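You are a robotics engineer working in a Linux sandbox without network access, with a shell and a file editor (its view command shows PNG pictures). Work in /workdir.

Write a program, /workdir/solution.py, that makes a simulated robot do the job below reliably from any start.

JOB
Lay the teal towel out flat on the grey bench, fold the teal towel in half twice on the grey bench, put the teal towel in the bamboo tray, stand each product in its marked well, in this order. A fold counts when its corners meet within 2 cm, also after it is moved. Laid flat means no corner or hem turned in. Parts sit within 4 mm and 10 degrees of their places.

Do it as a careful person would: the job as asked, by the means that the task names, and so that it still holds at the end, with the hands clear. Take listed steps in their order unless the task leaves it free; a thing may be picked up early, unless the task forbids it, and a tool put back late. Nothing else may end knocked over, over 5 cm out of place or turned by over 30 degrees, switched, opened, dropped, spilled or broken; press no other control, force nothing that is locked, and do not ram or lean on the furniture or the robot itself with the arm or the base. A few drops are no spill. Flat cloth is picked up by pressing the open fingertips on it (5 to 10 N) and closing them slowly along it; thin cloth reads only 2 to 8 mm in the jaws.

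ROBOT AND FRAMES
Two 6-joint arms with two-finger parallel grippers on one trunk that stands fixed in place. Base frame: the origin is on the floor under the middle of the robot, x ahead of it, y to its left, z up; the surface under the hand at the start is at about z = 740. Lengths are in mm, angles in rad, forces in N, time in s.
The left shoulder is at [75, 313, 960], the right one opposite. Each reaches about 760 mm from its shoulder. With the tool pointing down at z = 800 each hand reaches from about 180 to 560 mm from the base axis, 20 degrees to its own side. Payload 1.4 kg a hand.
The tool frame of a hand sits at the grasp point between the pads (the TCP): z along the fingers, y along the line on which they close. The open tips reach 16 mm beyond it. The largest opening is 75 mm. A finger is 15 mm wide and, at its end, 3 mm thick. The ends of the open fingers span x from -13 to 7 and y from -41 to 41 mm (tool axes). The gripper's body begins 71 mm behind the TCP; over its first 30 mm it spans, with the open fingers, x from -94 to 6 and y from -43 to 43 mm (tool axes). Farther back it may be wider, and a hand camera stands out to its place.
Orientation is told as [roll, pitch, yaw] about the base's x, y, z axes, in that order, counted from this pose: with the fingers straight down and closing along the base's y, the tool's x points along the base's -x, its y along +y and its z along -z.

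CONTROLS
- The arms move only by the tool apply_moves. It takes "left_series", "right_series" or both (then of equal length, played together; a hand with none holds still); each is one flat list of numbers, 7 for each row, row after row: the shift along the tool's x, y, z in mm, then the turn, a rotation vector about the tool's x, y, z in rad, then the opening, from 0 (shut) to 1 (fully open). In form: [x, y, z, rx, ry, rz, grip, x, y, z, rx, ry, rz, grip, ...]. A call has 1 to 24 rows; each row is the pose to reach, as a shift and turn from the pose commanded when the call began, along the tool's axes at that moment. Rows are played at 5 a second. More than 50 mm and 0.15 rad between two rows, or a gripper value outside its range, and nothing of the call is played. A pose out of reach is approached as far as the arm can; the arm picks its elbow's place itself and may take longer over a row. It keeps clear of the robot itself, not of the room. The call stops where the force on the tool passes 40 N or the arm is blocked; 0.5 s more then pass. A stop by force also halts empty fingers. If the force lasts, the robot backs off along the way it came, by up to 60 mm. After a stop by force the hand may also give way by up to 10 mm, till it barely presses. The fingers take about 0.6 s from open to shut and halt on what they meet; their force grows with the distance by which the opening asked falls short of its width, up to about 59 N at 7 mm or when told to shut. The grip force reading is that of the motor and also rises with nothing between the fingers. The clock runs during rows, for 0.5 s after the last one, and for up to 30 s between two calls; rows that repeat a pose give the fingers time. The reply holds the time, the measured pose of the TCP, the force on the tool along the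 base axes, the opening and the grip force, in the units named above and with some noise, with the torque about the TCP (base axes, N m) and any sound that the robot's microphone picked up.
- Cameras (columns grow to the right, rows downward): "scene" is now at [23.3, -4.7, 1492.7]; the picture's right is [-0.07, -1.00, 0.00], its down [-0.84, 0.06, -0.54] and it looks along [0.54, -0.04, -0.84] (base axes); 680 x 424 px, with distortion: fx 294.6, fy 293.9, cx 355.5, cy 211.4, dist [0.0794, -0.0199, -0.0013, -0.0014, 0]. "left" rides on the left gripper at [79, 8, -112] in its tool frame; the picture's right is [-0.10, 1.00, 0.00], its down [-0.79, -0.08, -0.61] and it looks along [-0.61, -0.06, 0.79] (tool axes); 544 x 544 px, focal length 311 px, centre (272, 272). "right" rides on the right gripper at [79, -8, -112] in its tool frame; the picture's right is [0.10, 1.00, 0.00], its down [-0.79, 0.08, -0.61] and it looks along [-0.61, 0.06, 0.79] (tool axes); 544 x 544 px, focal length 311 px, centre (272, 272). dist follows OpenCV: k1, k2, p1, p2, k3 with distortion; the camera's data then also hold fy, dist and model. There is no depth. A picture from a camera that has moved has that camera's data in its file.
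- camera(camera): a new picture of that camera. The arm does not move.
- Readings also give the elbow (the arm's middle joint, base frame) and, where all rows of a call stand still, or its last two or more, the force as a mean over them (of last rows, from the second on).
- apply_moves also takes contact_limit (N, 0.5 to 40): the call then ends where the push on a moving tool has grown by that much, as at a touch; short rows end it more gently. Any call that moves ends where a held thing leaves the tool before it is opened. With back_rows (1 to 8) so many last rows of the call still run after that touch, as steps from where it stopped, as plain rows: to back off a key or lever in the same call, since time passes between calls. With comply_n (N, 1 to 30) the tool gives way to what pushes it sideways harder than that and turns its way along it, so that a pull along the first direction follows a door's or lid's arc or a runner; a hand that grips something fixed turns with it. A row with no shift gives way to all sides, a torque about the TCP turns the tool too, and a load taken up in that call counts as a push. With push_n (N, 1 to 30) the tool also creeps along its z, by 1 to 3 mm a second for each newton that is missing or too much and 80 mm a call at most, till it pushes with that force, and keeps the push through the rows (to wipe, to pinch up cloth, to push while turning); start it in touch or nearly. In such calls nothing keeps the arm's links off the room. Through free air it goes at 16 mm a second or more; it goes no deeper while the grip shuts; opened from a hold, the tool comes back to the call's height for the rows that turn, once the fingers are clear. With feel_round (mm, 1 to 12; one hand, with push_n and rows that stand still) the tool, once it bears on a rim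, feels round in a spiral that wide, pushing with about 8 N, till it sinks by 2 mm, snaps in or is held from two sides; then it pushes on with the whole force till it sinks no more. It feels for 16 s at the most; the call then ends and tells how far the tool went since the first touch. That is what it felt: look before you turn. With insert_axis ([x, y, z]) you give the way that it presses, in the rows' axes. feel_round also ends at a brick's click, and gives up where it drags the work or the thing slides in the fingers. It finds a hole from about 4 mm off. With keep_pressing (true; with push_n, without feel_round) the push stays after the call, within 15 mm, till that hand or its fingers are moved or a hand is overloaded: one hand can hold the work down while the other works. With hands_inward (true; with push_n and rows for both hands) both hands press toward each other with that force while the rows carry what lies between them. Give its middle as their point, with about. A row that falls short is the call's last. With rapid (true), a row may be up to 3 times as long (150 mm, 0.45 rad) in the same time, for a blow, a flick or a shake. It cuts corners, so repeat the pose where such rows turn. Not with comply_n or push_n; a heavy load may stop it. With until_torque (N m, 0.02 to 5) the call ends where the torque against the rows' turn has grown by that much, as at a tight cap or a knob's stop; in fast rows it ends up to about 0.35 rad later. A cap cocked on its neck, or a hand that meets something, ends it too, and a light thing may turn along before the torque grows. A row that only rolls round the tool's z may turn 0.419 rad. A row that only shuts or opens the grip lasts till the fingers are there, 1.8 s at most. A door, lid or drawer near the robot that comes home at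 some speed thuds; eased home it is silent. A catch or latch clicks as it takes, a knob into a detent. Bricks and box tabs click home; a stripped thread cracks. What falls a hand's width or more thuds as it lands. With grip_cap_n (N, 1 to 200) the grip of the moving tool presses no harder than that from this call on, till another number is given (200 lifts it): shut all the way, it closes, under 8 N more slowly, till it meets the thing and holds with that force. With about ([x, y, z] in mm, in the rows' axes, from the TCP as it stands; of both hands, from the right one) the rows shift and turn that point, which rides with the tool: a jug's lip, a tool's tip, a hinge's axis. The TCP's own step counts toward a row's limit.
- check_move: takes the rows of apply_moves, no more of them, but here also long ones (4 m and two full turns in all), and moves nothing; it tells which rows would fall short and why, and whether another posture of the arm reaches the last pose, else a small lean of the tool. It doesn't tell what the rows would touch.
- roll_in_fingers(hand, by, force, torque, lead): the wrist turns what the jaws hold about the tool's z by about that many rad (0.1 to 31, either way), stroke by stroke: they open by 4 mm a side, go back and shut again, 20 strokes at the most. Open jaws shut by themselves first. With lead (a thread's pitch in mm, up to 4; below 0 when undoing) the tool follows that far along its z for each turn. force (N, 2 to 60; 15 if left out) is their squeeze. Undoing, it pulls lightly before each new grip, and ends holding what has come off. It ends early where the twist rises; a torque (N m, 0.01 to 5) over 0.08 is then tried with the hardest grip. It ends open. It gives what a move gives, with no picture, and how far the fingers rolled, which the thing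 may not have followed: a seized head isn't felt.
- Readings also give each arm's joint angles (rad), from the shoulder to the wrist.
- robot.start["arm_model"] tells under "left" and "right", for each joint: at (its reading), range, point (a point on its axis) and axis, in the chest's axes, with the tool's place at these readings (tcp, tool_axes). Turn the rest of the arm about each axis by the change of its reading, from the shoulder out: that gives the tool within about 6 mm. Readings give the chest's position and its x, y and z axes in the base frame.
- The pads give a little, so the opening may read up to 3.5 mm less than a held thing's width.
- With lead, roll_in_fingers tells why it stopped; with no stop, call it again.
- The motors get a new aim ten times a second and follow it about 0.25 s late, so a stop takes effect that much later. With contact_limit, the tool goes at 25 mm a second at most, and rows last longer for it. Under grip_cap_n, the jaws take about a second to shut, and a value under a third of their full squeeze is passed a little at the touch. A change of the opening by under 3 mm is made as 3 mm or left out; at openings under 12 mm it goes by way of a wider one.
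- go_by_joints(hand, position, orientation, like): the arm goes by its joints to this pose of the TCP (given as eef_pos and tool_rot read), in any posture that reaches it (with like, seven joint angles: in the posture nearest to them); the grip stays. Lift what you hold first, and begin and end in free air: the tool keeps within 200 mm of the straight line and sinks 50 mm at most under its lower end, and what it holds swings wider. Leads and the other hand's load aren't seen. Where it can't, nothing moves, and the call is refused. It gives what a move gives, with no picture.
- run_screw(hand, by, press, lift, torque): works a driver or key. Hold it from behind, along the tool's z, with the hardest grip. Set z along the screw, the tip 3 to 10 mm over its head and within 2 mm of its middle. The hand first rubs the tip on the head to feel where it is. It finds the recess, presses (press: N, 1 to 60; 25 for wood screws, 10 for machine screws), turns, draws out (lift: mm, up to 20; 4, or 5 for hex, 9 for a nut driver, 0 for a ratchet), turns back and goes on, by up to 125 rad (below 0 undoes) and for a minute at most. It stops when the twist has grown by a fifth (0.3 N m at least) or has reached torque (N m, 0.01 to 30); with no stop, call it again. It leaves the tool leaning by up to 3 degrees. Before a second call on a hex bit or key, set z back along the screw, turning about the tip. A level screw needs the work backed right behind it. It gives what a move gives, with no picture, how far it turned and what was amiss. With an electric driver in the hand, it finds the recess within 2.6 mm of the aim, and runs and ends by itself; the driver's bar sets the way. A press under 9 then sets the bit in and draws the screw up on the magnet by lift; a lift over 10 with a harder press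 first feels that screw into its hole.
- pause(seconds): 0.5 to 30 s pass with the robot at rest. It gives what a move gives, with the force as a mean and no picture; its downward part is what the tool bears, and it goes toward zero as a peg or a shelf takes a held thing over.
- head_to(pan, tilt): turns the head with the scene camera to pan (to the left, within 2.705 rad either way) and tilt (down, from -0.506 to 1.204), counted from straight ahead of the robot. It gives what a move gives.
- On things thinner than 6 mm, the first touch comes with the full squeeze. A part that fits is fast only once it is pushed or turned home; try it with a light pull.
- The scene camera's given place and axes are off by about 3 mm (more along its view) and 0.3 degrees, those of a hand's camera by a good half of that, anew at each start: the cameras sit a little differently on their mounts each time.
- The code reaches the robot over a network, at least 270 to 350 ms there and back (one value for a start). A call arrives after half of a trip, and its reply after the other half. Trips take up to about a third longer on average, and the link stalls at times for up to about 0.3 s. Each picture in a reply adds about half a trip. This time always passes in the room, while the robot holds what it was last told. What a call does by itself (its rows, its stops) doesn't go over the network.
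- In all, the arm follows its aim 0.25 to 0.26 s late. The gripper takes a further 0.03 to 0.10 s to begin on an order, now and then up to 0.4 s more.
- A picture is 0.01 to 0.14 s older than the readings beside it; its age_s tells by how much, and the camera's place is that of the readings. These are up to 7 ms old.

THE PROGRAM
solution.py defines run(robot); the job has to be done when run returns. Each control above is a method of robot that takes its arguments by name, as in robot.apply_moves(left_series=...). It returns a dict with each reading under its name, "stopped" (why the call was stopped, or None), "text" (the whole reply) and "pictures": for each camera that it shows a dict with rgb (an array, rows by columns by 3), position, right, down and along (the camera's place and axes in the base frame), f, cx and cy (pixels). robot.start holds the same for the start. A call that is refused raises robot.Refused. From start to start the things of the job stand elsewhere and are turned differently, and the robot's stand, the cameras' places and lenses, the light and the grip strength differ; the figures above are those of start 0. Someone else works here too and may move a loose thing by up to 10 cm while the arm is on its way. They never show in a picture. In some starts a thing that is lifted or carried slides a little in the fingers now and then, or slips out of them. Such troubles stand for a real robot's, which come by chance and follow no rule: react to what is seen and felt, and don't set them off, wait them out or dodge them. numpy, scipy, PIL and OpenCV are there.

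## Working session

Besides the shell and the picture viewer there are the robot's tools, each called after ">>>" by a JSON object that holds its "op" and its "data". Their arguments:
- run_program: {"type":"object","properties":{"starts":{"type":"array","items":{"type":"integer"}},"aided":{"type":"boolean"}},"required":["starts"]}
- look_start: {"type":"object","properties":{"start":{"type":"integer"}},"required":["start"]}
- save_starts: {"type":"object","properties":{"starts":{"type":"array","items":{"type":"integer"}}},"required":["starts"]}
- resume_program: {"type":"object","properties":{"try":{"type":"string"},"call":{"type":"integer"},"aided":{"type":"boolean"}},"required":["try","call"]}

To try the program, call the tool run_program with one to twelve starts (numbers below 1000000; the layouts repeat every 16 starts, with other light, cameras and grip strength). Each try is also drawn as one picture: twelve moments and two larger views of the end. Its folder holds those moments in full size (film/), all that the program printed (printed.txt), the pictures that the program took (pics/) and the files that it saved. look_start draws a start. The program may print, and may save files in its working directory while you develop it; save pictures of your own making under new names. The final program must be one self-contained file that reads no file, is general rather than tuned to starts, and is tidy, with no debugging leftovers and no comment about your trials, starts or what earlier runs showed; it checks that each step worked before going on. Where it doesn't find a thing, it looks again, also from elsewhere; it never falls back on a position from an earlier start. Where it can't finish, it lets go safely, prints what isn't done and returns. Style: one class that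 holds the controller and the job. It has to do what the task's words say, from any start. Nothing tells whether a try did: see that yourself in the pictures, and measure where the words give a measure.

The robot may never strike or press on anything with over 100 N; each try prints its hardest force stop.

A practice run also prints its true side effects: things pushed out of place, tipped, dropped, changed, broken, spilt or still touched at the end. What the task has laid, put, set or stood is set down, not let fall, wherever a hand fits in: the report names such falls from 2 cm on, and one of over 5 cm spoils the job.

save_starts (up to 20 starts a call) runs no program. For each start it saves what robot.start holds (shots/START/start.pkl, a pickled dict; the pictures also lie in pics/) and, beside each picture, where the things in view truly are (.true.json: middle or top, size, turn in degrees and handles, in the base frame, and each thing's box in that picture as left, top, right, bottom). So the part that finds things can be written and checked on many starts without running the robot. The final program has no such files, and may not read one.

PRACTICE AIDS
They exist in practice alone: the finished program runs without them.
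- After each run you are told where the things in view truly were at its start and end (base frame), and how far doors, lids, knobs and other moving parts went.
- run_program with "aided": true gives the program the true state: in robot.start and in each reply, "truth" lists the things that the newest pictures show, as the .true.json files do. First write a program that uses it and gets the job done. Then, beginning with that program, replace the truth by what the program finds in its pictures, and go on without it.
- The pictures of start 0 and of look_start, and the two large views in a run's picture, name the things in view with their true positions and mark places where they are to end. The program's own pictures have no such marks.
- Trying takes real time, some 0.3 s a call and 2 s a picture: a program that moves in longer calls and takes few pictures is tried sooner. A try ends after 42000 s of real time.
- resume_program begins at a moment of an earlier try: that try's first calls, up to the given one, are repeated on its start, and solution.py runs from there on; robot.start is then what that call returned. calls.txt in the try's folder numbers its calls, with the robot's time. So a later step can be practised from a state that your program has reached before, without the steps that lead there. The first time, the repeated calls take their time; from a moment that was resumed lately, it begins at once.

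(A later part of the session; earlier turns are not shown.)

```bash
cd /workdir; wc -l src/*.py dev/*.py; cat src/a_head.py src/b_arm.py
```

```text
   301 src/a_head.py
   159 src/b_arm.py
   289 src/c_see.py
    79 src/d_towel.py
   129 src/d_wares.py
   314 src/e_cloth.py
    64 src/f_wares.py
   207 src/g_place.py
    78 dev/base.py
   125 dev/base2.py
    15 dev/build.py
    26 dev/cache_held.py
    65 dev/caddy.py
     9 dev/clear.py
    49 dev/dbg.py
    21 dev/e1.py
    16 dev/e2.py
    10 dev/e3.py
    11 dev/e4.py
    17 dev/e5.py
    15 dev/e6.py
    16 dev/e7.py
    13 dev/ends.py
    20 dev/geo.py
    27 dev/grid.py
    11 dev/hands.py
    42 dev/held.py
     8 dev/ins.py
    29 dev/kin.py
    11 dev/lay.py
    19 dev/mont.py
    24 dev/off.py
    17 dev/pfind.py
    10 dev/pplan.py
    14 dev/rolls.py
    16 dev/seq.py
    16 dev/tabs.py
    12 dev/top.py
    54 dev/track.py
    10 dev/trackstat.py
     8 dev/v1.py
    19 dev/v2.py
    10 dev/v3.py
     9 dev/v4.py
    11 dev/v5.py
    14 dev/v6.py
    10 dev/wlog.py
    26 dev/x1.py
    32 dev/x10.py
    23 dev/x11.py
    29 dev/x12.py
     7 dev/x13.py
    23 dev/x14.py
    22 dev/x2.py
    12 dev/x3.py
    14 dev/x4.py
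    27 dev/x5.py
    15 dev/x6.py
    10 dev/x7.py
    23 dev/x8.py
    14 dev/x9.py
    13 dev/zoom.py
  2739 total
"""Lay the towel flat, fold it twice, put it in the tray and stand the products in the caddy.

Lengths are in mm and angles in degrees, unless a name or comment says otherwise. A pose is a pair
(position, rotation matrix) in the base frame. The job thinks in true poses: the arms' joint offsets
are measured with the cameras first, and every command and reading is corrected for them.
"""
from functools import cache
from itertools import product

import cv2
import numpy as np
from scipy.ndimage import gaussian_filter1d, minimum_filter1d
from scipy.spatial.transform import Rotation

HANDS = ("left", "right")
SIDE = {"left": 1, "right": -1}
UP = np.array([0.0, 0.0, 1.0])
TOOL_DOWN = np.diag([-1.0, 1.0, -1.0])
TIP = 16.0          # the fingertips reach this far beyond the TCP
OPEN = 75.0
BENCH = 740.0
CLOTH = 745.0       # the top of one layer of towel
SAFE = 912.0        # from this height a hand and what it holds pass over the tallest product
DECK = (155, 865)   # the robot's own deck ends at this x and this z
TOWEL = 315.0
CADDY_TOP = 760.0
WELL_FLOOR = 747.0
WOOD = np.array([0.80, 0.56, 0.31])  # colours are relative to the bench's grey

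# Balls (x, y, z, radius) in the tool frame that cover the camera, the wrist and the gripper's body.
BALLS = np.array([[92, 0, -115, 20], [-44, 0, -166, 42], [-44, 0, -110, 42],
                  [-5, 28, -80, 18], [-5, -28, -80, 18], [-85, 28, -80, 18], [-85, -28, -80, 18]])

# By the number of layers: where a corner is pinched (along and across), the opening, the fingers' roll, how much
# that grows as they close, and their least tilt.
PINCHES = {1: (19, 16, 42, 5, 0, 0), 2: (13, 17, 54, 8, 14, 35), 4: (18, 76, 66, 14, 22, 0)}
# By the number of layers and the hand: how far short of the near corner the hand lets go, and how far inwards.
# The first fold is laid a little askew, as the outer layer loses that much on its longer way round the second.
FOLDS = {1: {"right": (32, 10), "left": (31, -11)}, 2: {"right": (28, -6), "left": (28, -3)}}

SPINS = range(-180, 180, 20)  # the grasps that are considered for a product
TILTS = (0, 10, 20, 30, 35, 40, 45, 50, 55, 60)
ANY_TILTS = range(-130, 131, 10)
TIGHT = -10         # the least clearance of a grasp that is tried
GRIP = 25           # N
# The hand camera's views of things near the left arm and far from it: distance, yaw, tilt and roll.
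NEAR_VIEWS = [(260, 70, 20, 0), (260, 0, 20, 0), (260, -70, 20, 0)]
FAR_VIEWS = [(280, -60, 20, 30), (340, 0, 35, 0), (280, 60, 20, -30)]

# Each product's radius and height, the radius of its cap and the cap's colour.
SHAPES = {
    "cleanser": (16, 88, 11.2, (1.15, 1.10, 1.05)),
    "toner": (14, 80, 9.8, (1.15, 0.60, 0.80)),
    "serum": (12, 66, 8.4, (1.00, 0.48, 0.16)),
    "mask": (21, 42, 20.7, (0.42, 0.90, 0.58)),
    "cream": (18, 40, 17.7, (0.60, 0.38, 0.80)),
    "eye gel": (9.5, 56, 6.6, (0.33, 0.53, 0.85)),
}

# Each product's well in the caddy's frame (x, y, radius) and the colour of the well's label.
WELLS = {
    "cleanser": (-64, 38.3, 17.2, (1.12, 1.06, 1.00)),
    "toner": (0, 38.3, 15.2, (0.95, 0.42, 0.52)),
    "serum": (64, 38.3, 13.2, (0.95, 0.40, 0.12)),
    "mask": (-64, -23.9, 22.2, (0.35, 0.75, 0.45)),
    "cream": (0, -23.9, 19.2, (0.60, 0.37, 0.72)),
    "eye gel": (64, -23.9, 10.7, (0.30, 0.45, 0.75)),
}


# ------------------------------------------------------------------ geometry

def heading(angle):
    return np.array([np.cos(np.radians(angle)), np.sin(np.radians(angle)), 0.0])


def bearing(v):
    return np.degrees(np.arctan2(v[1], v[0]))


def unit(v):
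    return v / np.maximum(np.linalg.norm(v, axis=-1, keepdims=True), 1e-9)


def at_height(p, z):
    return np.array([p[0], p[1], z], float)


def turn(vector):
    return Rotation.from_rotvec(vector).as_matrix()


def rotvec(R):
    return Rotation.from_matrix(R).as_rotvec()


def swing(a, b):
    """The least rotation that takes the direction a to b."""
    return turn(unit(np.cross(a, b)) * np.arccos(np.clip(unit(a) @ unit(b), -1, 1)))


def wrapped(angle):
    return (angle + 180) % 360 - 180


def facing(yaw=0.0, tilt=0.0, roll=0.0):
    """A tool orientation. With a positive tilt the fingers point towards yaw, away from the camera."""
    return Rotation.from_euler("ZYX", [yaw, -tilt, roll], degrees=True).as_matrix() @ TOOL_DOWN


def leaning(R, towards, angle):
    """R with the fingers swung by angle towards a bearing."""
    return turn(np.radians(angle) * heading(towards - 90)) @ R


def by_tips(p, R):
    """The pose that puts the middle of the fingertips at p."""
    return np.asarray(p, float) - TIP * R[:, 2], R


def in_base(tool, held):
    """A product's pose in the base frame, from the tool's pose and its own in the tool's frame."""
    p, R = tool
    return np.r_[p + R @ held[:3], R @ held[3:]]


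def in_tool(tool, pose):
    p, R = tool
    return np.r_[(pose[:3] - p) @ R, pose[3:] @ R]


def arm_base(hand):
    return np.array([60.0, 300.0 * SIDE[hand], 960.0])


def arm_joints(hand, p, R):
    """A point on each joint's axis, the axes, the share of each of the arm's ten errors (six offsets and
    four gains) in each joint's angle, and the angle that is left to the nearest joint limit."""
    base = arm_base(hand)
    wrist = p - 166.5 * R[:, 2] - 44.3 * R[:, 0]
    out = heading(bearing(wrist - base))
    across = np.cross(UP, out)
    pitch = np.arctan2(R[:, 2] @ out, R[2, 2]) % (2 * np.pi)
    link = out * np.sin(pitch) + UP * np.cos(pitch)
    shoulder, knuckle = base + 20 * out, wrist - 73.8 * link
    span = knuckle - shoulder
    bend = np.arccos(np.clip((span @ span - 264 ** 2 - 252.2 ** 2) / (2 * 264 * 252.2), -1, 1))
    lift = np.arctan2(span @ out, span[2]) - np.arctan2(252.2 * np.sin(bend), 264 + 252.2 * np.cos(bend))
    elbow = shoulder + 264 * (out * np.sin(lift) + UP * np.cos(lift))
    normal = np.cross(across, link)
    roll = np.arctan2(R[:, 0] @ np.cross(R[:, 2], normal), R[:, 0] @ normal)
    spare = min(1.536 - abs(pitch - lift - bend - 0.24), 2.06 - abs(roll), 2.8 - bend,
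                (510 - np.linalg.norm(span)) / 150)
    gains = np.eye(6, 4) * [np.arctan2(out[1], out[0]), lift - 0.6, bend - 1.5, pitch - lift - bend - 0.8]
    return (np.array([base, shoulder, elbow, knuckle, wrist, wrist]),
            np.array([UP, across, across, across, -normal, R[:, 2]]), np.c_[np.eye(6), gains], np.degrees(spare))


def wrist_balls(hand, p, R):
    """Balls (x, y, z, radius) that cover the hand, the wrist and its motors."""
    pivots, axes, _, _ = arm_joints(hand, p, R)
    return np.r_[np.c_[BALLS[:, :3] @ R.T + p, BALLS[:, 3]],
                 [[*(pivots[4] + 72 * axes[4]), 40], [*pivots[3], 45], [*(0.7 * pivots[3] + 0.3 * pivots[2]), 40]]]


def hand_balls(opening):
    """Balls (x, y, z, radius) in the tool frame that cover the hand closely; the fingers' ends come first."""
    fingers = [(x, side * (opening / 2 + y), z, 2) for z, thick, back in
               ((15, 2, -7), (0, 6, -22), (-16, 11, -40), (-32, 17, -59), (-50, 25, -80), (-70, 25, -80))
               for side in (-1, 1) for x in (5, back / 2, back) for y in (1, thick)]
    body = [(x, y, z, 12) for x in (-6, -44, -82) for y in (-31, -10, 10, 31) for z in (-83, -105)]
    return np.r_[fingers, body, [(x, 0, -108, 12) for x in (15, 35, 55)], BALLS[:3]]


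def project(view, points):
    """Pixels of points; points behind the camera land far outside the picture."""
    x, y, z = np.moveaxis((np.asarray(points, float) - view["eye"]) @ view["axes"], -1, 0)
    x, y = (np.where(z > 10, v / np.maximum(z, 10), 9).clip(-2, 2) for v in (x, y))
    k1, k2, p1, p2 = view["dist"][:4]
    r = x * x + y * y
    s = 1 + k1 * r + k2 * r * np.minimum(r, 2.5)
    return np.stack([x * s + 2 * p1 * x * y + p2 * (r + 2 * x * x),
                     y * s + 2 * p2 * x * y + p1 * (r + 2 * y * y)], -1) * view["focal"] + view["centre"]


def locate(view, pixels, z):
    """The points at height z that show at these pixels."""
    aim = (np.asarray(pixels, float) - view["centre"]) / view["focal"]
    ray = aim.copy()
    for _ in range(8):
        points = view["eye"] + 100 * np.concatenate([ray, np.ones_like(ray[..., :1])], -1) @ view["axes"].T
        ray += aim - (project(view, points) - view["centre"]) / view["focal"]
    rays = points - view["eye"]
    return view["eye"] + rays * ((z - view["eye"][2]) / np.minimum(rays[..., 2], -1e-6))[..., None]


def sample(image, pixels, outside=0):
    """Image values at an array of pixels with two leading dimensions."""
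    return cv2.remap(image, pixels.astype("f4"), None, cv2.INTER_LINEAR, borderValue=(outside,) * 3)


def ground(x0, x1, y0, y1, z, step):
    """A level grid of points: its columns run along x and its rows along y."""
    x, y = np.meshgrid(np.arange(x0, x1, step), np.arange(y0, y1, step))
    return np.dstack([x, y, np.full(x.shape, z)]).astype(float)


def placed(pose, points):
    """Points of a thing's own frame in the base frame; its pose is (x, y, yaw)."""
    return np.asarray(points, float) @ turn(np.radians(pose[2]) * UP).T + at_height(pose, 0)


# ------------------------------------------------------------------ edge models
# An edge model is a list of (candidates, normal, contrast, coarse). Of the candidate points the one that lies
# outermost in a picture makes the edge; contrast weighs the colour step that is met going along the normal.

def box_edges(half, profile, contrast, spacing, margin, coarse=True, centre=(0, 0), sides=(0, 90, 180, 270)):
    edges = []
    for angle in sides:
        normal, along = heading(angle), heading(angle + 90)
        reach, length = abs(normal[:2] @ half), abs(along[:2] @ half) - margin
        for t in np.linspace(-length, length, max(3, int(2 * length / spacing))):
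            points = [at_height(centre, z) + (reach + out) * normal + t * along for out, z in profile]
            edges.append(((points * 3)[:3], normal, contrast, coarse))
    return edges


def caddy_edges():
    edges = box_edges((100, 65), [(0, BENCH), (0, CADDY_TOP)], (-0.6, 0, 1), 8, 6)
    for x, y, radius, colour in WELLS.values():
        for normal in map(heading, range(0, 360, 12)):
            edges.append(([(x, y, CADDY_TOP) + radius * normal] * 3, normal, (1, 0.7, 0.3), False))
        edges += box_edges((25.2, 5.8), [(0, CADDY_TOP)], unit(WOOD - colour), 6, 3, False, (x, label_row(y)))
    return edges


def label_row(well_y):
    return 13.8 if well_y > 0 else -54.9


def product_model(name):
    """A product as seen from the side, with x across, y towards the camera and z along its axis from its middle:
    points on its edges, the edges' directions, the end face that each needs in view, and points in its cap."""
    radius, height, cap, _ = SHAPES[name]
    top = height / 2
    edges = [((side * (radius if z < top - 21 else cap), 0, z), UP, 0)
             for side in (-1, 1) for z in np.r_[np.linspace(5 - top, top - 24, 5), top - 13, top - 5]]
    for angle in range(15, 360, 30):
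        edges.append((cap * heading(angle) + top * UP, heading(angle + 90), angle > 180))
    for angle in range(30, 360, 60):
        edges.append(((radius - 0.7) * heading(angle) - top * UP, heading(angle + 90), -(angle > 180)))
    inside = [(x * cap, y * cap, top + z) for x, y, z in ((0, 0.3, -2), (-0.6, 0, -4), (0.6, 0, -4), (0, 1, -8))]
    return *(np.array(column, float) for column in zip(*edges)), np.array(inside)


def product_outline(name, pose, eye):
    """Points on a product's exact outline as seen from the eye, and the outline's normals there."""
    radius, height, cap, _ = SHAPES[name]
    axis = unit(pose[3:])
    across = unit(np.cross(eye - pose[:3], axis))
    towards = np.cross(axis, across)
    z = np.r_[3:height - 24:2, height - 11:height - 1:2][:, None]
    r = np.where(z < height - 24, radius, cap)
    sine = (r / ((eye - pose[:3]) @ towards)).clip(0, 1)
    normals = [sine * towards + side * np.sqrt(1 - sine ** 2) * across for side in (-1, 1)]
    points = [pose[:3] + (z - height / 2) * axis + r * normal for normal in normals]
    angles = np.radians(np.arange(4, 360, 8))[:, None]
    out = np.cos(angles) * across + np.sin(angles) * towards
    for end, r, rounding in ((-axis, radius, 2.0), (axis, cap, 0.8)):
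        rim = pose[:3] + (height / 2 - rounding) * end + (r - rounding) * out
        outermost = ((eye - rim) * out).sum(1) * ((eye - rim) @ end) < 0
        normal = unit(np.cross(np.cross(axis, out), eye - rim))
        normal *= np.sign((normal * (out + end)).sum(1, keepdims=True))
        points.append((rim + rounding * normal)[outermost])
        normals.append(normal[outermost])
    return np.concatenate(points), np.concatenate(normals)


def underside(name, poses):
    """The height of a product's lowest point."""
    x, y, z = unit(poses[..., 3:]).T
    return poses[..., 2] - SHAPES[name][1] / 2 * abs(z) - SHAPES[name][0] * np.hypot(x, y)


def righted(pose):
    """A product's pose, made upright if it nearly is."""
    return np.r_[pose[:3], UP] if pose[5] > 0.99 else pose


def chroma(rgb):
    log = np.log(np.asarray(rgb, "f4") + 0.06)
    return log - log.mean(-1, keepdims=True)


EDGES = {name: [np.array(column) for column in zip(*edges)] for name, edges in {
    "bench": box_edges((425, 596), [(0, BENCH)], (-0.3, -0.3, -0.3), 12, 15),
    "tray": box_edges((120, 120), [(0, BENCH), (0, BENCH + 20), (-2, BENCH + 22)], (-0.6, 0, 1), 8, 16),
    "caddy": caddy_edges(),
}.items()}
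FURNITURE = list(EDGES)


class Unfinished(Exception):
    """A step of the job can't be completed."""


class Job:
    """The controller of the two arms and the job that it does."""

    def __init__(self, robot):
        self.robot = robot
        self.reading = robot.start
        self.errors = {hand: np.zeros(10) for hand in HANDS}  # of the joints' readings, see arm_joints
        self.mounts = {camera: np.zeros(6) for camera in HANDS + ("scene",)}
        self.sent = {hand: self.read_pose(hand) for hand in HANDS}  # the commanded poses, in the readings' terms
        self.opening = {hand: OPEN for hand in HANDS}
        self.things = {}    # name: (x, y, yaw)
        self.products = {}  # name: middle and axis, as last seen
        self.stood = set()  # the products that are in their wells
        self.head = robot.start["head pan, tilt"]
        self.taken_at = None  # where the left hand can set down the product that it holds
        self.lane = 0.0     # y of the middle of the free strip of bench in front of the robot

    # -------------------------------------------------------------- poses

    def read_pose(self, hand):
        angles = self.reading[hand + "_tool_rot"]
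        return np.array(self.reading[hand + "_eef_pos"]), Rotation.from_euler("xyz", angles).as_matrix() @ TOOL_DOWN

    def true_pose(self, hand, p, R):
        """Where the tool truly is when it reads as (p, R)."""
        pivots, axes, shares, _ = arm_joints(hand, p, R)
        for pivot, twist in zip(pivots[::-1], turn(axes * (shares @ self.errors[hand])[:, None])[::-1]):
            p, R = pivot + twist @ (p - pivot), twist @ R
        return p, R

    def as_read(self, hand, p, R):
        """How the tool reads when it truly is at (p, R)."""
        read_p, read_R = p, R
        for _ in range(4):
            true_p, true_R = self.true_pose(hand, read_p, read_R)
            read_p, read_R = read_p + p - true_p, turn(rotvec(R @ true_R.T @ read_R))
        return read_p, read_R

    def pose(self, hand):
        return self.true_pose(hand, *self.read_pose(hand))

    def aim(self, hand, shift=(0, 0, 0)):
        """The commanded pose, shifted."""
        p, R = self.true_pose(hand, *self.sent[hand])
        return p + shift, R

    def tips(self, hand):
        p, R = self.pose(hand)
        return p + TIP * R[:, 2]

    def gap(self, hand):
        return self.reading[hand + "_finger_gap"]

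    def room(self, hand, p, R):
        """How well a pose keeps clear of the joint limits, the robot's deck and the bench; below zero it doesn't."""
        balls, radii = BALLS[:, :3] @ R.T + p, BALLS[:, 3]
        deck = np.maximum(balls[:, 0] - DECK[0], balls[:, 2] - DECK[1]) - radii
        return min(arm_joints(hand, *self.as_read(hand, p, R))[3], deck.min() / 2, (balls[:, 2] - radii - BENCH).min())

    def eased(self, hand, tips, R):
        """The pose with the fingertips at tips and, of the orientations near R that have room, the nearest."""
        out = bearing(np.asarray(tips) - arm_base(hand))
        best = (-np.inf, None)
        for twist, lean in sorted(product((0, 6, -6, 12, -12, 20, -20), (0, 7, -7, 14, -14, 21, 28, 36, 45)),
                                  key=np.linalg.norm):
            pose = by_tips(tips, leaning(turn(np.radians(twist) * UP) @ R, out, lean))
            room = self.room(hand, *pose)
            if room > 3:
                return pose
            best = max(best, (room, pose), key=lambda option: option[0])
        return best[1]

    def station(self, spots):
        """Poses for the hands' (fingertips, orientation): eased, and leaning inwards if the wrists would meet."""
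        for lean in range(0, 36, 5):
            middle = np.mean([tips for tips, _ in spots.values()], 0)
            poses = {hand: self.eased(hand, tips, leaning(R, bearing(middle - tips), lean))
                     for hand, (tips, R) in spots.items()}
            if len(poses) == 1:
                break
            a, b = (wrist_balls(hand, *self.as_read(hand, *pose)) for hand, pose in poses.items())
            if (np.linalg.norm(a[:, None, :3] - b[:, :3], axis=2) - a[:, 3:] - b[:, 3]).min() > 35:
                break
        return poses

    # -------------------------------------------------------------- moving

    def play(self, rows, **options):
        """Play each hand's rows of (position, rotation, opening in mm). Tells whether they all ran."""
        for first in range(0, len(next(iter(rows.values()))), 24):
            series = {}
            for hand, own in rows.items():
                origin, frame = self.sent[hand]
                numbers = series[hand + "_series"] = []
                for p, R, self.opening[hand] in own[first:first + 24]:
                    p, R = self.sent[hand] = self.as_read(hand, p, R)
                    numbers += np.r_[(p - origin) @ frame, rotvec(frame.T @ R), self.opening[hand] / OPEN].tolist()
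            self.reading = self.robot.apply_moves(**series, **options)
            ran = not self.reading["stopped"] and "out of reach" not in self.reading["text"]
            if not ran or "push_n" in options:
                self.sent.update({hand: self.read_pose(hand) for hand in rows})
            if not ran:
                return False
        return True

    def move(self, paths, step=40, opening=None, rest=1, **options):
        """Move the hands together, each through its list of poses, in rows of at most step mm."""
        rows = {hand: [self.aim(hand)] for hand in paths}
        for poses in zip(*paths.values()):
            legs = {hand: (*rows[hand][-1], p - rows[hand][-1][0], rotvec(R @ rows[hand][-1][1].T))
                    for hand, (p, R) in zip(paths, poses)}
            count = 1 + int(max(max(np.linalg.norm(shift) / step, np.linalg.norm(twist) / 0.13)
                                for _, _, shift, twist in legs.values()))
            for hand, (p, R, shift, twist) in legs.items():
                rows[hand] += [(p + shift * i / count, turn(twist * i / count) @ R) for i in range(1, count + 1)]
        return self.play({hand: [(*pose, self.opening[hand] if opening is None else opening)
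                                 for pose in own[1:] + own[-1:] * rest] for hand, own in rows.items()}, **options)

    def shift(self, hands, by, **options):
        return self.move({hand: [self.aim(hand, by)] for hand in hands}, **options)

    def carry(self, stations, **options):
        """Move through stations, each the (fingertips, orientation) of every hand that moves."""
        poses = [self.station(spots) for spots in stations]
        return self.move({hand: [pose[hand] for pose in poses] for hand in poses[0]}, **options)

    def travel(self, poses, **options):
        """Take the hands to these poses by a way that passes over everything on the bench. Where the arms are
        stopped, they back away from the robot and from each other and try again."""
        for _ in range(3):
            stations = [{} for _ in range(6)]
            for hand, (p, R) in poses.items():
                start, start_R = self.aim(hand)
                start, end = start + TIP * start_R[:, 2], p + TIP * R[:, 2]
                for station, share in zip(stations, np.linspace(0, 1, 5)):
                    tips = start + share * (end - start)
                    station[hand] = (at_height(tips, max(tips[2], SAFE - TIP)),
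                                     turn(share * rotvec(R @ start_R.T)) @ start_R)
                stations[-1][hand] = end, R
            if self.carry(stations, **options) or all(np.linalg.norm(self.pose(hand)[0] - p) < 20
                                                      for hand, (p, _) in poses.items()):
                return True
            for hand in poses:
                ahead = np.clip(340 - self.pose(hand)[0][0], -30, 45)
                self.shift([hand], (ahead, 15 * SIDE[hand], 25), step=15)
        return False

    def park(self, hands=HANDS):
        """Move the hands out of the scene camera's view of the bench."""
        places = {hand: np.array([260, 470 * SIDE[hand], 960]) for hand in hands}
        poses = {hand: (p, facing()) for hand, p in places.items() if np.linalg.norm(self.pose(hand)[0] - p) > 20}
        if poses:
            self.travel(poses, step=46)
```

```bash
cd /workdir; cat src/c_see.py src/d_towel.py
```

```text
    # -------------------------------------------------------------- pictures

    def look(self, camera):
        """A new picture, white-balanced on the bench, with the camera's true place."""
        picture = self.robot.camera(camera=camera)["pictures"][camera]
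        view = {
            "camera": camera,
            "given": (np.array(picture["position"], float),
                      np.array([picture[axis] for axis in ("right", "down", "along")], float).T),
            "focal": np.array([picture["f"], picture.get("fy", picture["f"])]),
            "centre": np.array([picture["cx"], picture["cy"]]) - 0.5,
            "dist": picture.get("dist", [0] * 5),
            "slack": np.zeros(6),
        }
        rgb = np.asarray(picture["rgb"], "f4")
        clear = np.ones(rgb.shape[:2], "u1")
        if camera in HANDS:
            view["read"] = self.read_pose(camera)
        self.aim_camera(view)
        for hand in HANDS:
            for part in self.arm_parts(hand, hand == camera):
                if hand == camera or ((part - view["eye"]) @ view["axes"][:, 2]).min() > 20:
                    cv2.fillConvexPoly(clear, cv2.convexHull(project(view, part).astype("i4")), 0)
        view["clear"] = clear.astype("f4")
        pixels = project(view, ground(200, 900, -500, 500, BENCH, 8))
        colours = sample(rgb, pixels)[sample(view["clear"], pixels) > 0.99]
        if len(colours) < 20:
            colours = rgb.reshape(-1, 3)
        darkest = colours.min(1)
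        view["rgb"] = rgb / np.median(colours[darkest >= 0.8 * np.percentile(darkest, 95)], 0).clip(20)
        return view

    def overlook(self):
        """A picture of the whole bench with the hands out of the way."""
        self.park()
        return self.look("scene")

    def arm_parts(self, hand, own_view):
        """Points whose convex hulls cover the arm; for its own camera only the gripper."""
        p, R = self.pose(hand)
        half = self.gap(hand) / 2
        parts = [[(x, y, z) for x in (12, -96) for y in (-46, 46) for z in (-66, -130)]]
        for side in (-1, 1):
            parts.append([(x, side * (half + y), 17) for x in (6, -8) for y in (-2, 4)]
                         + [(x, side * (half + y), z) for x in (12, -82) for y in (-2, 27) for z in (-48, -72)])
        parts = [np.array(part) @ R.T + p for part in parts]
        if not own_view:
            joints = [*arm_joints(hand, p, R)[0][1:5], R @ [-44, 0, -110] + p]
            links = [(*pair, 48) for pair in zip(joints, joints[1:])] + [(joints[3], R @ [92, 0, -115] + p, 24)]
            ball = unit(np.indices((3, 3, 3)).reshape(3, -1).T - 1.0)
            parts += [np.r_[a + radius * ball, b + radius * ball] for a, b, radius in links]
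        return parts

    def aim_camera(self, view):
        """Set the view's eye and axes from its given place and the calibration, and for a hand its true pose."""
        eye, axes = view["given"]
        camera = view["camera"]
        mount = self.mounts[camera]
        if camera in HANDS:
            p, R = view["read"]
            true_p, true_R = self.true_pose(camera, p, R)
            eye, axes = true_p + true_R @ R.T @ (eye - p), true_R @ R.T @ axes
        view["eye"] = eye + axes @ mount[:3] + view["slack"][:3]
        view["axes"] = turn(view["slack"][3:]) @ axes @ turn(mount[3:])
        if camera in HANDS:
            twist = turn(view["slack"][3:])
            view["tool"] = eye + view["slack"][:3] + twist @ (true_p - eye), twist @ true_R

    # -------------------------------------------------------------- fitting edge models to pictures

    def trace(self, view, spots, across, span, contrast=None):
        """Search span pixels to each side of these spots for an edge with the given contrast, or with any. Gives
        the edges' pixels, where one was found, and where the spot is in plain view."""
        step = max(0.5, span / 20)
        offsets = np.arange(-span - 3 * step, span + 3.1 * step, step)
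        pixels = spots[:, None] + offsets[:, None] * across[:, None]
        if ("light", step) not in view:
            view["light", step] = cv2.GaussianBlur(view["rgb"] ** 2, (0, 0), 1.4 * step)
        light = sample(view["light", step], pixels)
        clear = sample(view["clear"], pixels) > 0.99
        rise = (light[:, 4:] - light[:, :-4]) * (clear[:, 4:] & clear[:, :-4])[..., None]
        if contrast is None:
            weight = 0.7 / (light[:, 5:-1] + light[:, 1:-5] + 0.03)
            steps = [np.linalg.norm(weight * part, axis=2) for part in (rise[:, :-2], rise[:, 1:-1], rise[:, 2:])]
        else:
            steps = [(contrast[:, None] * part).sum(2) for part in (rise[:, :-2], rise[:, 1:-1], rise[:, 2:])]
        before, peak, after = steps
        offsets, rows = offsets[3:-3], np.arange(len(spots))
        strong = (peak >= before) & (peak > after) & (peak > 0.05) & (before > 0) & (after > 0)
        best = (strong * np.minimum(peak, 0.3) * (1 - 0.5 * (offsets / span) ** 2)).argmax(1)
        before, peak, after = before[rows, best], peak[rows, best], after[rows, best]
        shift = offsets[best] + step / 2 * (before - after) / np.minimum(before - 2 * peak + after, -1e-6)
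        visible = clear[:, len(offsets) // 2 + 3]
        return spots + shift[:, None] * across, strong[rows, best] & visible, visible

    def match_edges(self, view, name, span):
        """Search for a thing's expected edges; gives points, pixels and directions, and how many are in view."""
        candidates, normals, contrast, coarse = EDGES[name]
        if view["camera"] == "scene":
            span = min(span, 4)
        pose = self.things[name]
        candidates, normals = placed(pose, candidates), placed((0, 0, pose[2]), normals)
        spots = project(view, candidates)
        along = project(view, candidates[:, 0] + 0.1 * np.cross(UP, normals)) - spots[:, 0]
        across = unit(along[:, ::-1] * [1, -1])
        across *= np.sign(((project(view, candidates[:, 0] + 0.1 * normals) - spots[:, 0]) * across).sum(1))[:, None]
        outermost = np.arange(len(spots)), (spots * across[:, None]).sum(2).argmax(1)
        pixels, found, visible = self.trace(view, spots[outermost], across, span, contrast)
        visible &= coarse | (span <= 8)
        if name == "bench" and view["camera"] == "scene":
            visible &= normals[:, 0] > -0.5  # the robot's own deck hides the near edge
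        found &= visible
        return candidates[outermost][found], pixels[found], across[found], visible.sum()

    def fit(self, views, names, spans, calibrate=(), still=False, slack=1.0):
        """Fit the named things' edges to the views, by moving the things (unless they are still), each view's
        camera within its slack, and the cameras to calibrate. Gives each view's share of edges that match."""
        hands = [hand for hand in HANDS if hand in calibrate]
        blocks = {name: (self.things[name], np.array([30, 30, 10]) * (1e-5 if still else 1)) for name in names}
        for i, view in enumerate(views):
            blocks[i] = view["slack"], slack * np.repeat([1, 0.003], 3)
        for camera in calibrate:
            blocks["mount", camera] = self.mounts[camera], np.repeat([1.2, 0.002] if camera in HANDS else [2, 0.003], 3)
        for hand in hands:
            blocks["joints", hand] = self.errors[hand], [0.02, 0.05, 0.06, 0.07, 0.04, 0.04] + [0.015] * 4
        ends = np.cumsum([len(values) for values, _ in blocks.values()])
        columns = {key: slice(end - len(blocks[key][0]), end) for key, end in zip(blocks, ends)}
        prior = np.diag(1 / np.concatenate([sigma for _, sigma in blocks.values()]) ** 2)
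        for hand in hands:  # the joints' errors mostly cancel out at the fingertips
            p = np.array([400, 300 * SIDE[hand], 780])
            pivots, axes, shares, _ = arm_joints(hand, p, facing())
            shift = np.cross(axes, p - pivots).T @ shares / 5
            prior[columns["joints", hand], columns["joints", hand]] += shift.T @ shift
        counts = np.zeros((len(views), len(names), 2))
        for span in spans:
            matches = {(i, name): self.match_edges(view, name, span) for i, view in enumerate(views) for name in names}
            for _ in range(3):
                system = prior.copy()
                slope = prior @ np.concatenate([values * (key not in names) for key, (values, _) in blocks.items()])
                steps = {name: self.things[name].copy() for name in names}
                for (i, name), (points, pixels, across, visible) in matches.items():
                    error, rows = self.edge_errors(views[i], i, name, points, pixels, across, calibrate)
                    jacobian = np.zeros((len(error), len(prior)))
                    for key, part in rows.items():
                        jacobian[:, columns[key]] = part
                    weight = (1 + (error / (0.3 * span)) ** 2) ** -2 / (0.6 * span) ** 2
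                    system += jacobian.T @ (jacobian * weight[:, None])
                    slope += jacobian.T @ (weight * error)
                    counts[i, names.index(name)] = (abs(error) < 1).sum(), visible
                change = np.linalg.solve(system, -slope)
                for key, (values, _) in blocks.items():
                    values += change[columns[key]]
                for view in views:
                    self.aim_camera(view)
                for (i, name), (points, *rest) in matches.items():
                    own = placed((0, 0, -steps[name][2]), points - at_height(steps[name], 0))
                    matches[i, name] = placed(self.things[name], own), *rest
        return counts[..., 0].sum(1) / np.maximum(counts[..., 1].sum(1), 40)

    def lock_on(self, view, names):
        """A first guess at an arm's errors: of several tries, the one whose edges fit its picture best."""
        hand, best = view["camera"], (-1, None)
        for pitch in np.radians([0, -3, 3]):
            for side in np.radians([0, -2.5, 2.5]):
                self.errors[hand][:] = np.r_[-0.45 * side, 0.7 * pitch, -0.9 * pitch, 1.2 * pitch, side, np.zeros(5)]
                self.mounts[hand][:] = view["slack"][:] = 0
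                self.aim_camera(view)
                share = self.fit([view], names, (24, 14, 8, 5, 3), [hand], still=True)[0]
                if share > best[0]:
                    best = share, self.errors[hand].copy()
        self.errors[hand][:] = best[1]
        self.mounts[hand][:] = view["slack"][:] = 0
        self.aim_camera(view)
        return best[0]

    def edge_errors(self, view, index, name, points, pixels, across, calibrate):
        """How far the points lie from their edges, in pixels, and how that changes with each block of unknowns."""
        error, *nudged = (((project(view, points + d) - pixels) * across).sum(1)
                          for d in np.vstack([np.zeros(3), 0.01 * np.eye(3)]))
        push = (np.array(nudged) - error).T / 0.01
        twist = np.cross(points - view["eye"], push)
        spin = np.radians(np.cross(points - at_height(self.things[name], 0), push)[:, 2])
        rows = {name: np.c_[push[:, :2], spin], index: -np.c_[push, twist]}
        camera = view["camera"]
        if camera in calibrate:
            rows["mount", camera] = -np.c_[push @ view["axes"], twist @ view["axes"]]
            if camera in HANDS:
                pivots, axes, shares, _ = arm_joints(camera, *view["read"])
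                rows["joints", camera] = -(np.cross(points[:, None] - pivots, push[:, None]) * axes).sum(2) @ shares
        return error, rows

    # -------------------------------------------------------------- finding the furniture

    def find_bench(self, view):
        """The bench's pose, from its far edge and its two side edges."""
        grid = ground(450, 1400, -1000, 1000, BENCH, 4)
        grey = sample(view["rgb"], project(view, grid)).min(2) > 0.5
        grey = cv2.morphologyEx(grey.astype("u1"), cv2.MORPH_OPEN, np.ones((9, 9)))
        outline = max(cv2.findContours(grey, cv2.RETR_EXTERNAL, cv2.CHAIN_APPROX_NONE)[0], key=cv2.contourArea)[:, 0]
        outline = grid[outline[:, 1], outline[:, 0]]
        best = (0, None)
        for yaw in np.arange(-20, 20.5, 0.5):
            x, y, _ = placed((0, 0, -yaw), outline).T
            xs, ys = np.arange(400, 800, 4), np.arange(-300, 300, 4)
            far = (abs(x - 425 - xs[:, None]) < 8).sum(1)
            sides = (abs(abs(y - ys[:, None]) - 595) < 8).sum(1)
            if far.max() + sides.max() > best[0]:
                centre = placed((0, 0, yaw), [xs[far.argmax()], ys[sides.argmax()], 0])
                best = far.max() + sides.max(), np.array([centre[0], centre[1], yaw])
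        return best[1]

    def find_wooden(self, view, name):
        """The pose of the tray or the caddy that fits a level view of the bench best, near the last one if any."""
        scale = 0.4

        def detail(rgb):
            log = np.log(rgb.astype("f4") + 0.06)
            layers = np.dstack([log.mean(2), 1.5 * (log[..., 0] - log[..., 1]), 1.5 * (log[..., 2] - log[..., 1])])
            wide = 12 if name == "caddy" else 30
            return cv2.GaussianBlur(layers, (0, 0), 2 * scale) - cv2.GaussianBlur(layers, (0, 0), wide * scale)

        size = 270 if name == "caddy" else 370
        window = (100, 1000, -750, 650)
        if name in self.things:
            window = self.things[name][[0, 0, 1, 1]] + np.array([-1, 1, -1, 1]) * (size / 2 + 115)
        grid = ground(*window, CADDY_TOP, 1 / scale)
        level = detail(sample(view["rgb"], project(view, grid), 0.8))
        patch = ground(-size / 2, size / 2, -size / 2, size / 2, 0, 1 / scale)
        best = (-1, None)
        for yaw in range(0, 360 if name == "caddy" else 90, 5):
            x, y, _ = np.moveaxis(placed((0, 0, -yaw), patch), -1, 0)
            model = np.full(patch.shape, 0.9)
            model[(abs(x) < 100) & (abs(y) < 65) if name == "caddy" else np.maximum(abs(x), abs(y)) < 120] = WOOD
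            for well_x, well_y, radius, colour in WELLS.values() if name == "caddy" else ():
                model[np.hypot(x - well_x, y - well_y) < radius] = WOOD / 2
                model[(abs(x - well_x) < 25.5) & (abs(y - label_row(well_y)) < 6)] = colour
            _, score, _, (column, row) = cv2.minMaxLoc(cv2.matchTemplate(level, detail(model), cv2.TM_CCORR_NORMED))
            if score > best[0]:
                best = score, np.array([*(grid[row, column, :2] + size / 2), yaw], float)
        return best[1]

    # -------------------------------------------------------------- calibrating

    def viewpoint(self, hand, target, distance, yaw=0, tilt=20, roll=0):
        """A pose from which the hand's camera sees the target clear of the fingers; yaw counts from the arm."""
        R = facing(bearing(target - arm_base(hand)) + yaw, tilt, roll)
        return target - R @ (distance * np.array([-0.22, 0, 0.975]) + [79, 8 * SIDE[hand], -112]), R

    def survey(self, names=("tray", "caddy")):
        """Find the tray or the caddy in the scene camera's picture, if need be with the head turned aside."""
        def fits(name):
            return name in self.things and self.fit([view], [name], (4, 4, 2))[0] > 0.45

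        pan, tilt = self.head
        known = {name: pose.copy() for name, pose in self.things.items()}
        for aside in (0, 0.3, -0.3):
            if aside:
                self.reading = self.robot.head_to(pan=pan + aside, tilt=tilt)
            view = self.overlook()
            if "bench" not in self.things:
                known["bench"] = self.things["bench"] = self.find_bench(view)
            for name in names:
                if not fits(name):
                    self.things[name] = self.find_wooden(view, name)
            missing = [name for name in names if not fits(name)]
            if not missing:
                break
            self.things = {name: pose.copy() for name, pose in known.items()}
        if aside:
            self.reading = self.robot.head_to(pan=pan, tilt=tilt)
        if missing:
            raise Unfinished(f"the {missing[0]} isn't to be seen")
        return view

    def calibrate(self):
        """Measure both arms' errors and the cameras' mounts from a few pictures of the furniture."""
        views = [self.survey()]
        self.fit(views, FURNITURE, (4, 4, 2))
        targets = {"left": at_height(self.things["caddy"], 760), "right": at_height(self.things["tray"], 760)}
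        angles = {"left": [(340, 0, 35, 0), (280, -60, 20, 30), (280, 60, 20, -30)],
                  "right": [(330, 0, 10, 0), (300, 80, 10, -20), (320, -40, 20, 20)]}
        for i in range(3):
            self.travel({hand: self.viewpoint(hand, targets[hand], *angles[hand][i]) for hand in HANDS})
            for hand in HANDS:
                views.append(self.look(hand))
                if i == 0:
                    self.lock_on(views[-1], FURNITURE)
        return self.fit(views, FURNITURE, (14, 8, 5, 3, 2, 2), HANDS + ("scene",))

    # -------------------------------------------------------------- seeing the towel

    def towel_outline(self, view, z=CLOTH - 1, folded=False):
        """The towel's outline at height z, anticlockwise in steps of 1 mm, and which of it is in plain view."""
        light = cv2.GaussianBlur(view["rgb"], (0, 0), 0.7) ** 2
        grid = ground(160, 900, -680, 520, z, 1.0)
        pixels = project(view, grid)
        red, green, blue = np.moveaxis(sample(light, pixels), -1, 0)
        clear = sample(view["clear"], pixels) > 0.99
        teal, sheen = ((green > ratio * red + 0.01) & (blue > 0.53 * green) & (blue < 1.4 * green) & clear
                       for ratio in (1.75, 1.2 if folded else 1.75))
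        teal = cv2.morphologyEx(teal.astype("u1"), cv2.MORPH_OPEN, np.ones((3, 3)))
        teal = cv2.morphologyEx(teal, cv2.MORPH_CLOSE, np.ones((41, 41))) & sheen  # cloth seen aslant looks pale
        outlines = cv2.findContours(teal, cv2.RETR_EXTERNAL, cv2.CHAIN_APPROX_NONE)[0]
        if not outlines or max(map(cv2.contourArea, outlines)) < 400:
            return None, None
        cells = max(outlines, key=cv2.contourArea)[::-1, 0]
        plain = cv2.erode(clear.astype("u1"), np.ones((7, 7)))[cells[:, 1], cells[:, 0]]
        points = gaussian_filter1d(grid[cells[:, 1], cells[:, 0]], 1.5, axis=0, mode="wrap")
        run = np.r_[0, np.linalg.norm(np.diff(points, axis=0), axis=1).cumsum()]
        steps = np.arange(0, run[-1])
        return np.array([np.interp(steps, run, column) for column in points.T]).T, np.interp(steps, run, plain) > 0.5

    def towel_corners(self, view, z=CLOTH - 1, folded=False):
        """The outline's corners as (point, inward bearing, merit), the most like a free corner of the towel first."""
        outline, plain = self.towel_outline(view, z, folded)
        if outline is None:
            return []
        ahead, behind = (unit(np.roll(outline, n, 0) - outline) for n in (-18, 18))
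        bend = np.degrees(np.arctan2(np.cross(ahead, behind)[:, 2], (ahead * behind).sum(1))) % 360
        corners = []
        for i in np.flatnonzero((bend == minimum_filter1d(bend, 25, mode="wrap")) & (bend < 140)):
            sides, lengths = [], []
            for way in (1, -1):
                index = (i + way * np.arange(5, 70)) % len(outline)
                seen = outline[index[:np.r_[plain[index], False].argmin()]]
                if len(seen) >= 10:
                    middle = seen[:20].mean(0)
                    along = np.linalg.svd(seen[:20] - middle)[2][0]
                    along *= np.sign(along @ (middle - outline[i]))
                    sides.append((middle, along))
                    lengths.append(np.r_[abs(np.cross(along, seen - middle)[:, 2]) < 3, False].argmin())
            if len(sides) == 2:
                (a, u), (b, v) = sides
                angle = (bearing(v) - bearing(u)) % 360
                point = a + u * np.cross(b - a, v)[2] / np.cross(u, v)[2] if 30 < angle < 150 else outline[i]
                blunt = np.linalg.norm(outline - point, axis=1).min()
                merit = min(lengths) / 2 - 0.7 * max(0, abs(angle - 90) - 8) - 5 * max(0, blunt - 3)
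                corners.append((point if blunt < 8 else outline[i], bearing(u) + angle / 2, merit))
        return sorted(corners, key=lambda corner: -corner[2])

    def towel_quad(self, view, layers=1):
        """The outline's four outermost points (near right, far right, far left, near left), the lengths of the
        sides that start at them, and the outline's share of the open towel's area."""
        outline, _ = self.towel_outline(view, BENCH + 4 * min(layers, 3))
        if outline is None:
            raise Unfinished("the towel isn't to be seen")
        angle = (cv2.minAreaRect(outline[:, :2].astype("f4"))[2] + 45) % 90 - 45
        quad = np.array([outline[(outline @ heading(angle + a)).argmax()] for a in (-135, -45, 45, 135)])
        sides = np.linalg.norm(quad - np.roll(quad, -1, 0), axis=1)
        return quad, sides, cv2.contourArea(outline[:, :2].astype("f4")) / TOWEL ** 2

    def towel_end(self, view, near, outward, across, height):
        """Where the towel's side, seen from beside it, ends in the outward direction; None if not near the point.
        The end is measured in a plane that faces the camera, so that its height matters little."""
        outline, plain = self.towel_outline(view, BENCH + 2, True)
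        if outline is None:
            return None
        axes, origin = np.array([outward, across, UP]), at_height(near, BENCH)
        points, eye = (outline - origin) @ axes.T, axes @ (view["eye"] - origin)
        end = 0
        for window in (70, 32):
            side = points[abs(points[:, 0] - end + window) < window / 2, 1].min(initial=99)
            sight = np.array([0, side - eye[1], height - eye[2]])
            profile = eye + (points - eye) * ((sight @ sight) / ((points - eye) @ sight))[:, None]
            reach = np.where(np.hypot(profile[:, 1] - side, profile[:, 2] - height) < 16, profile[:, 0], -999)
            end = reach.max()
        return near + end * outward + side * across if np.hypot(end, side) < 60 and plain[reach.argmax()] else None
```

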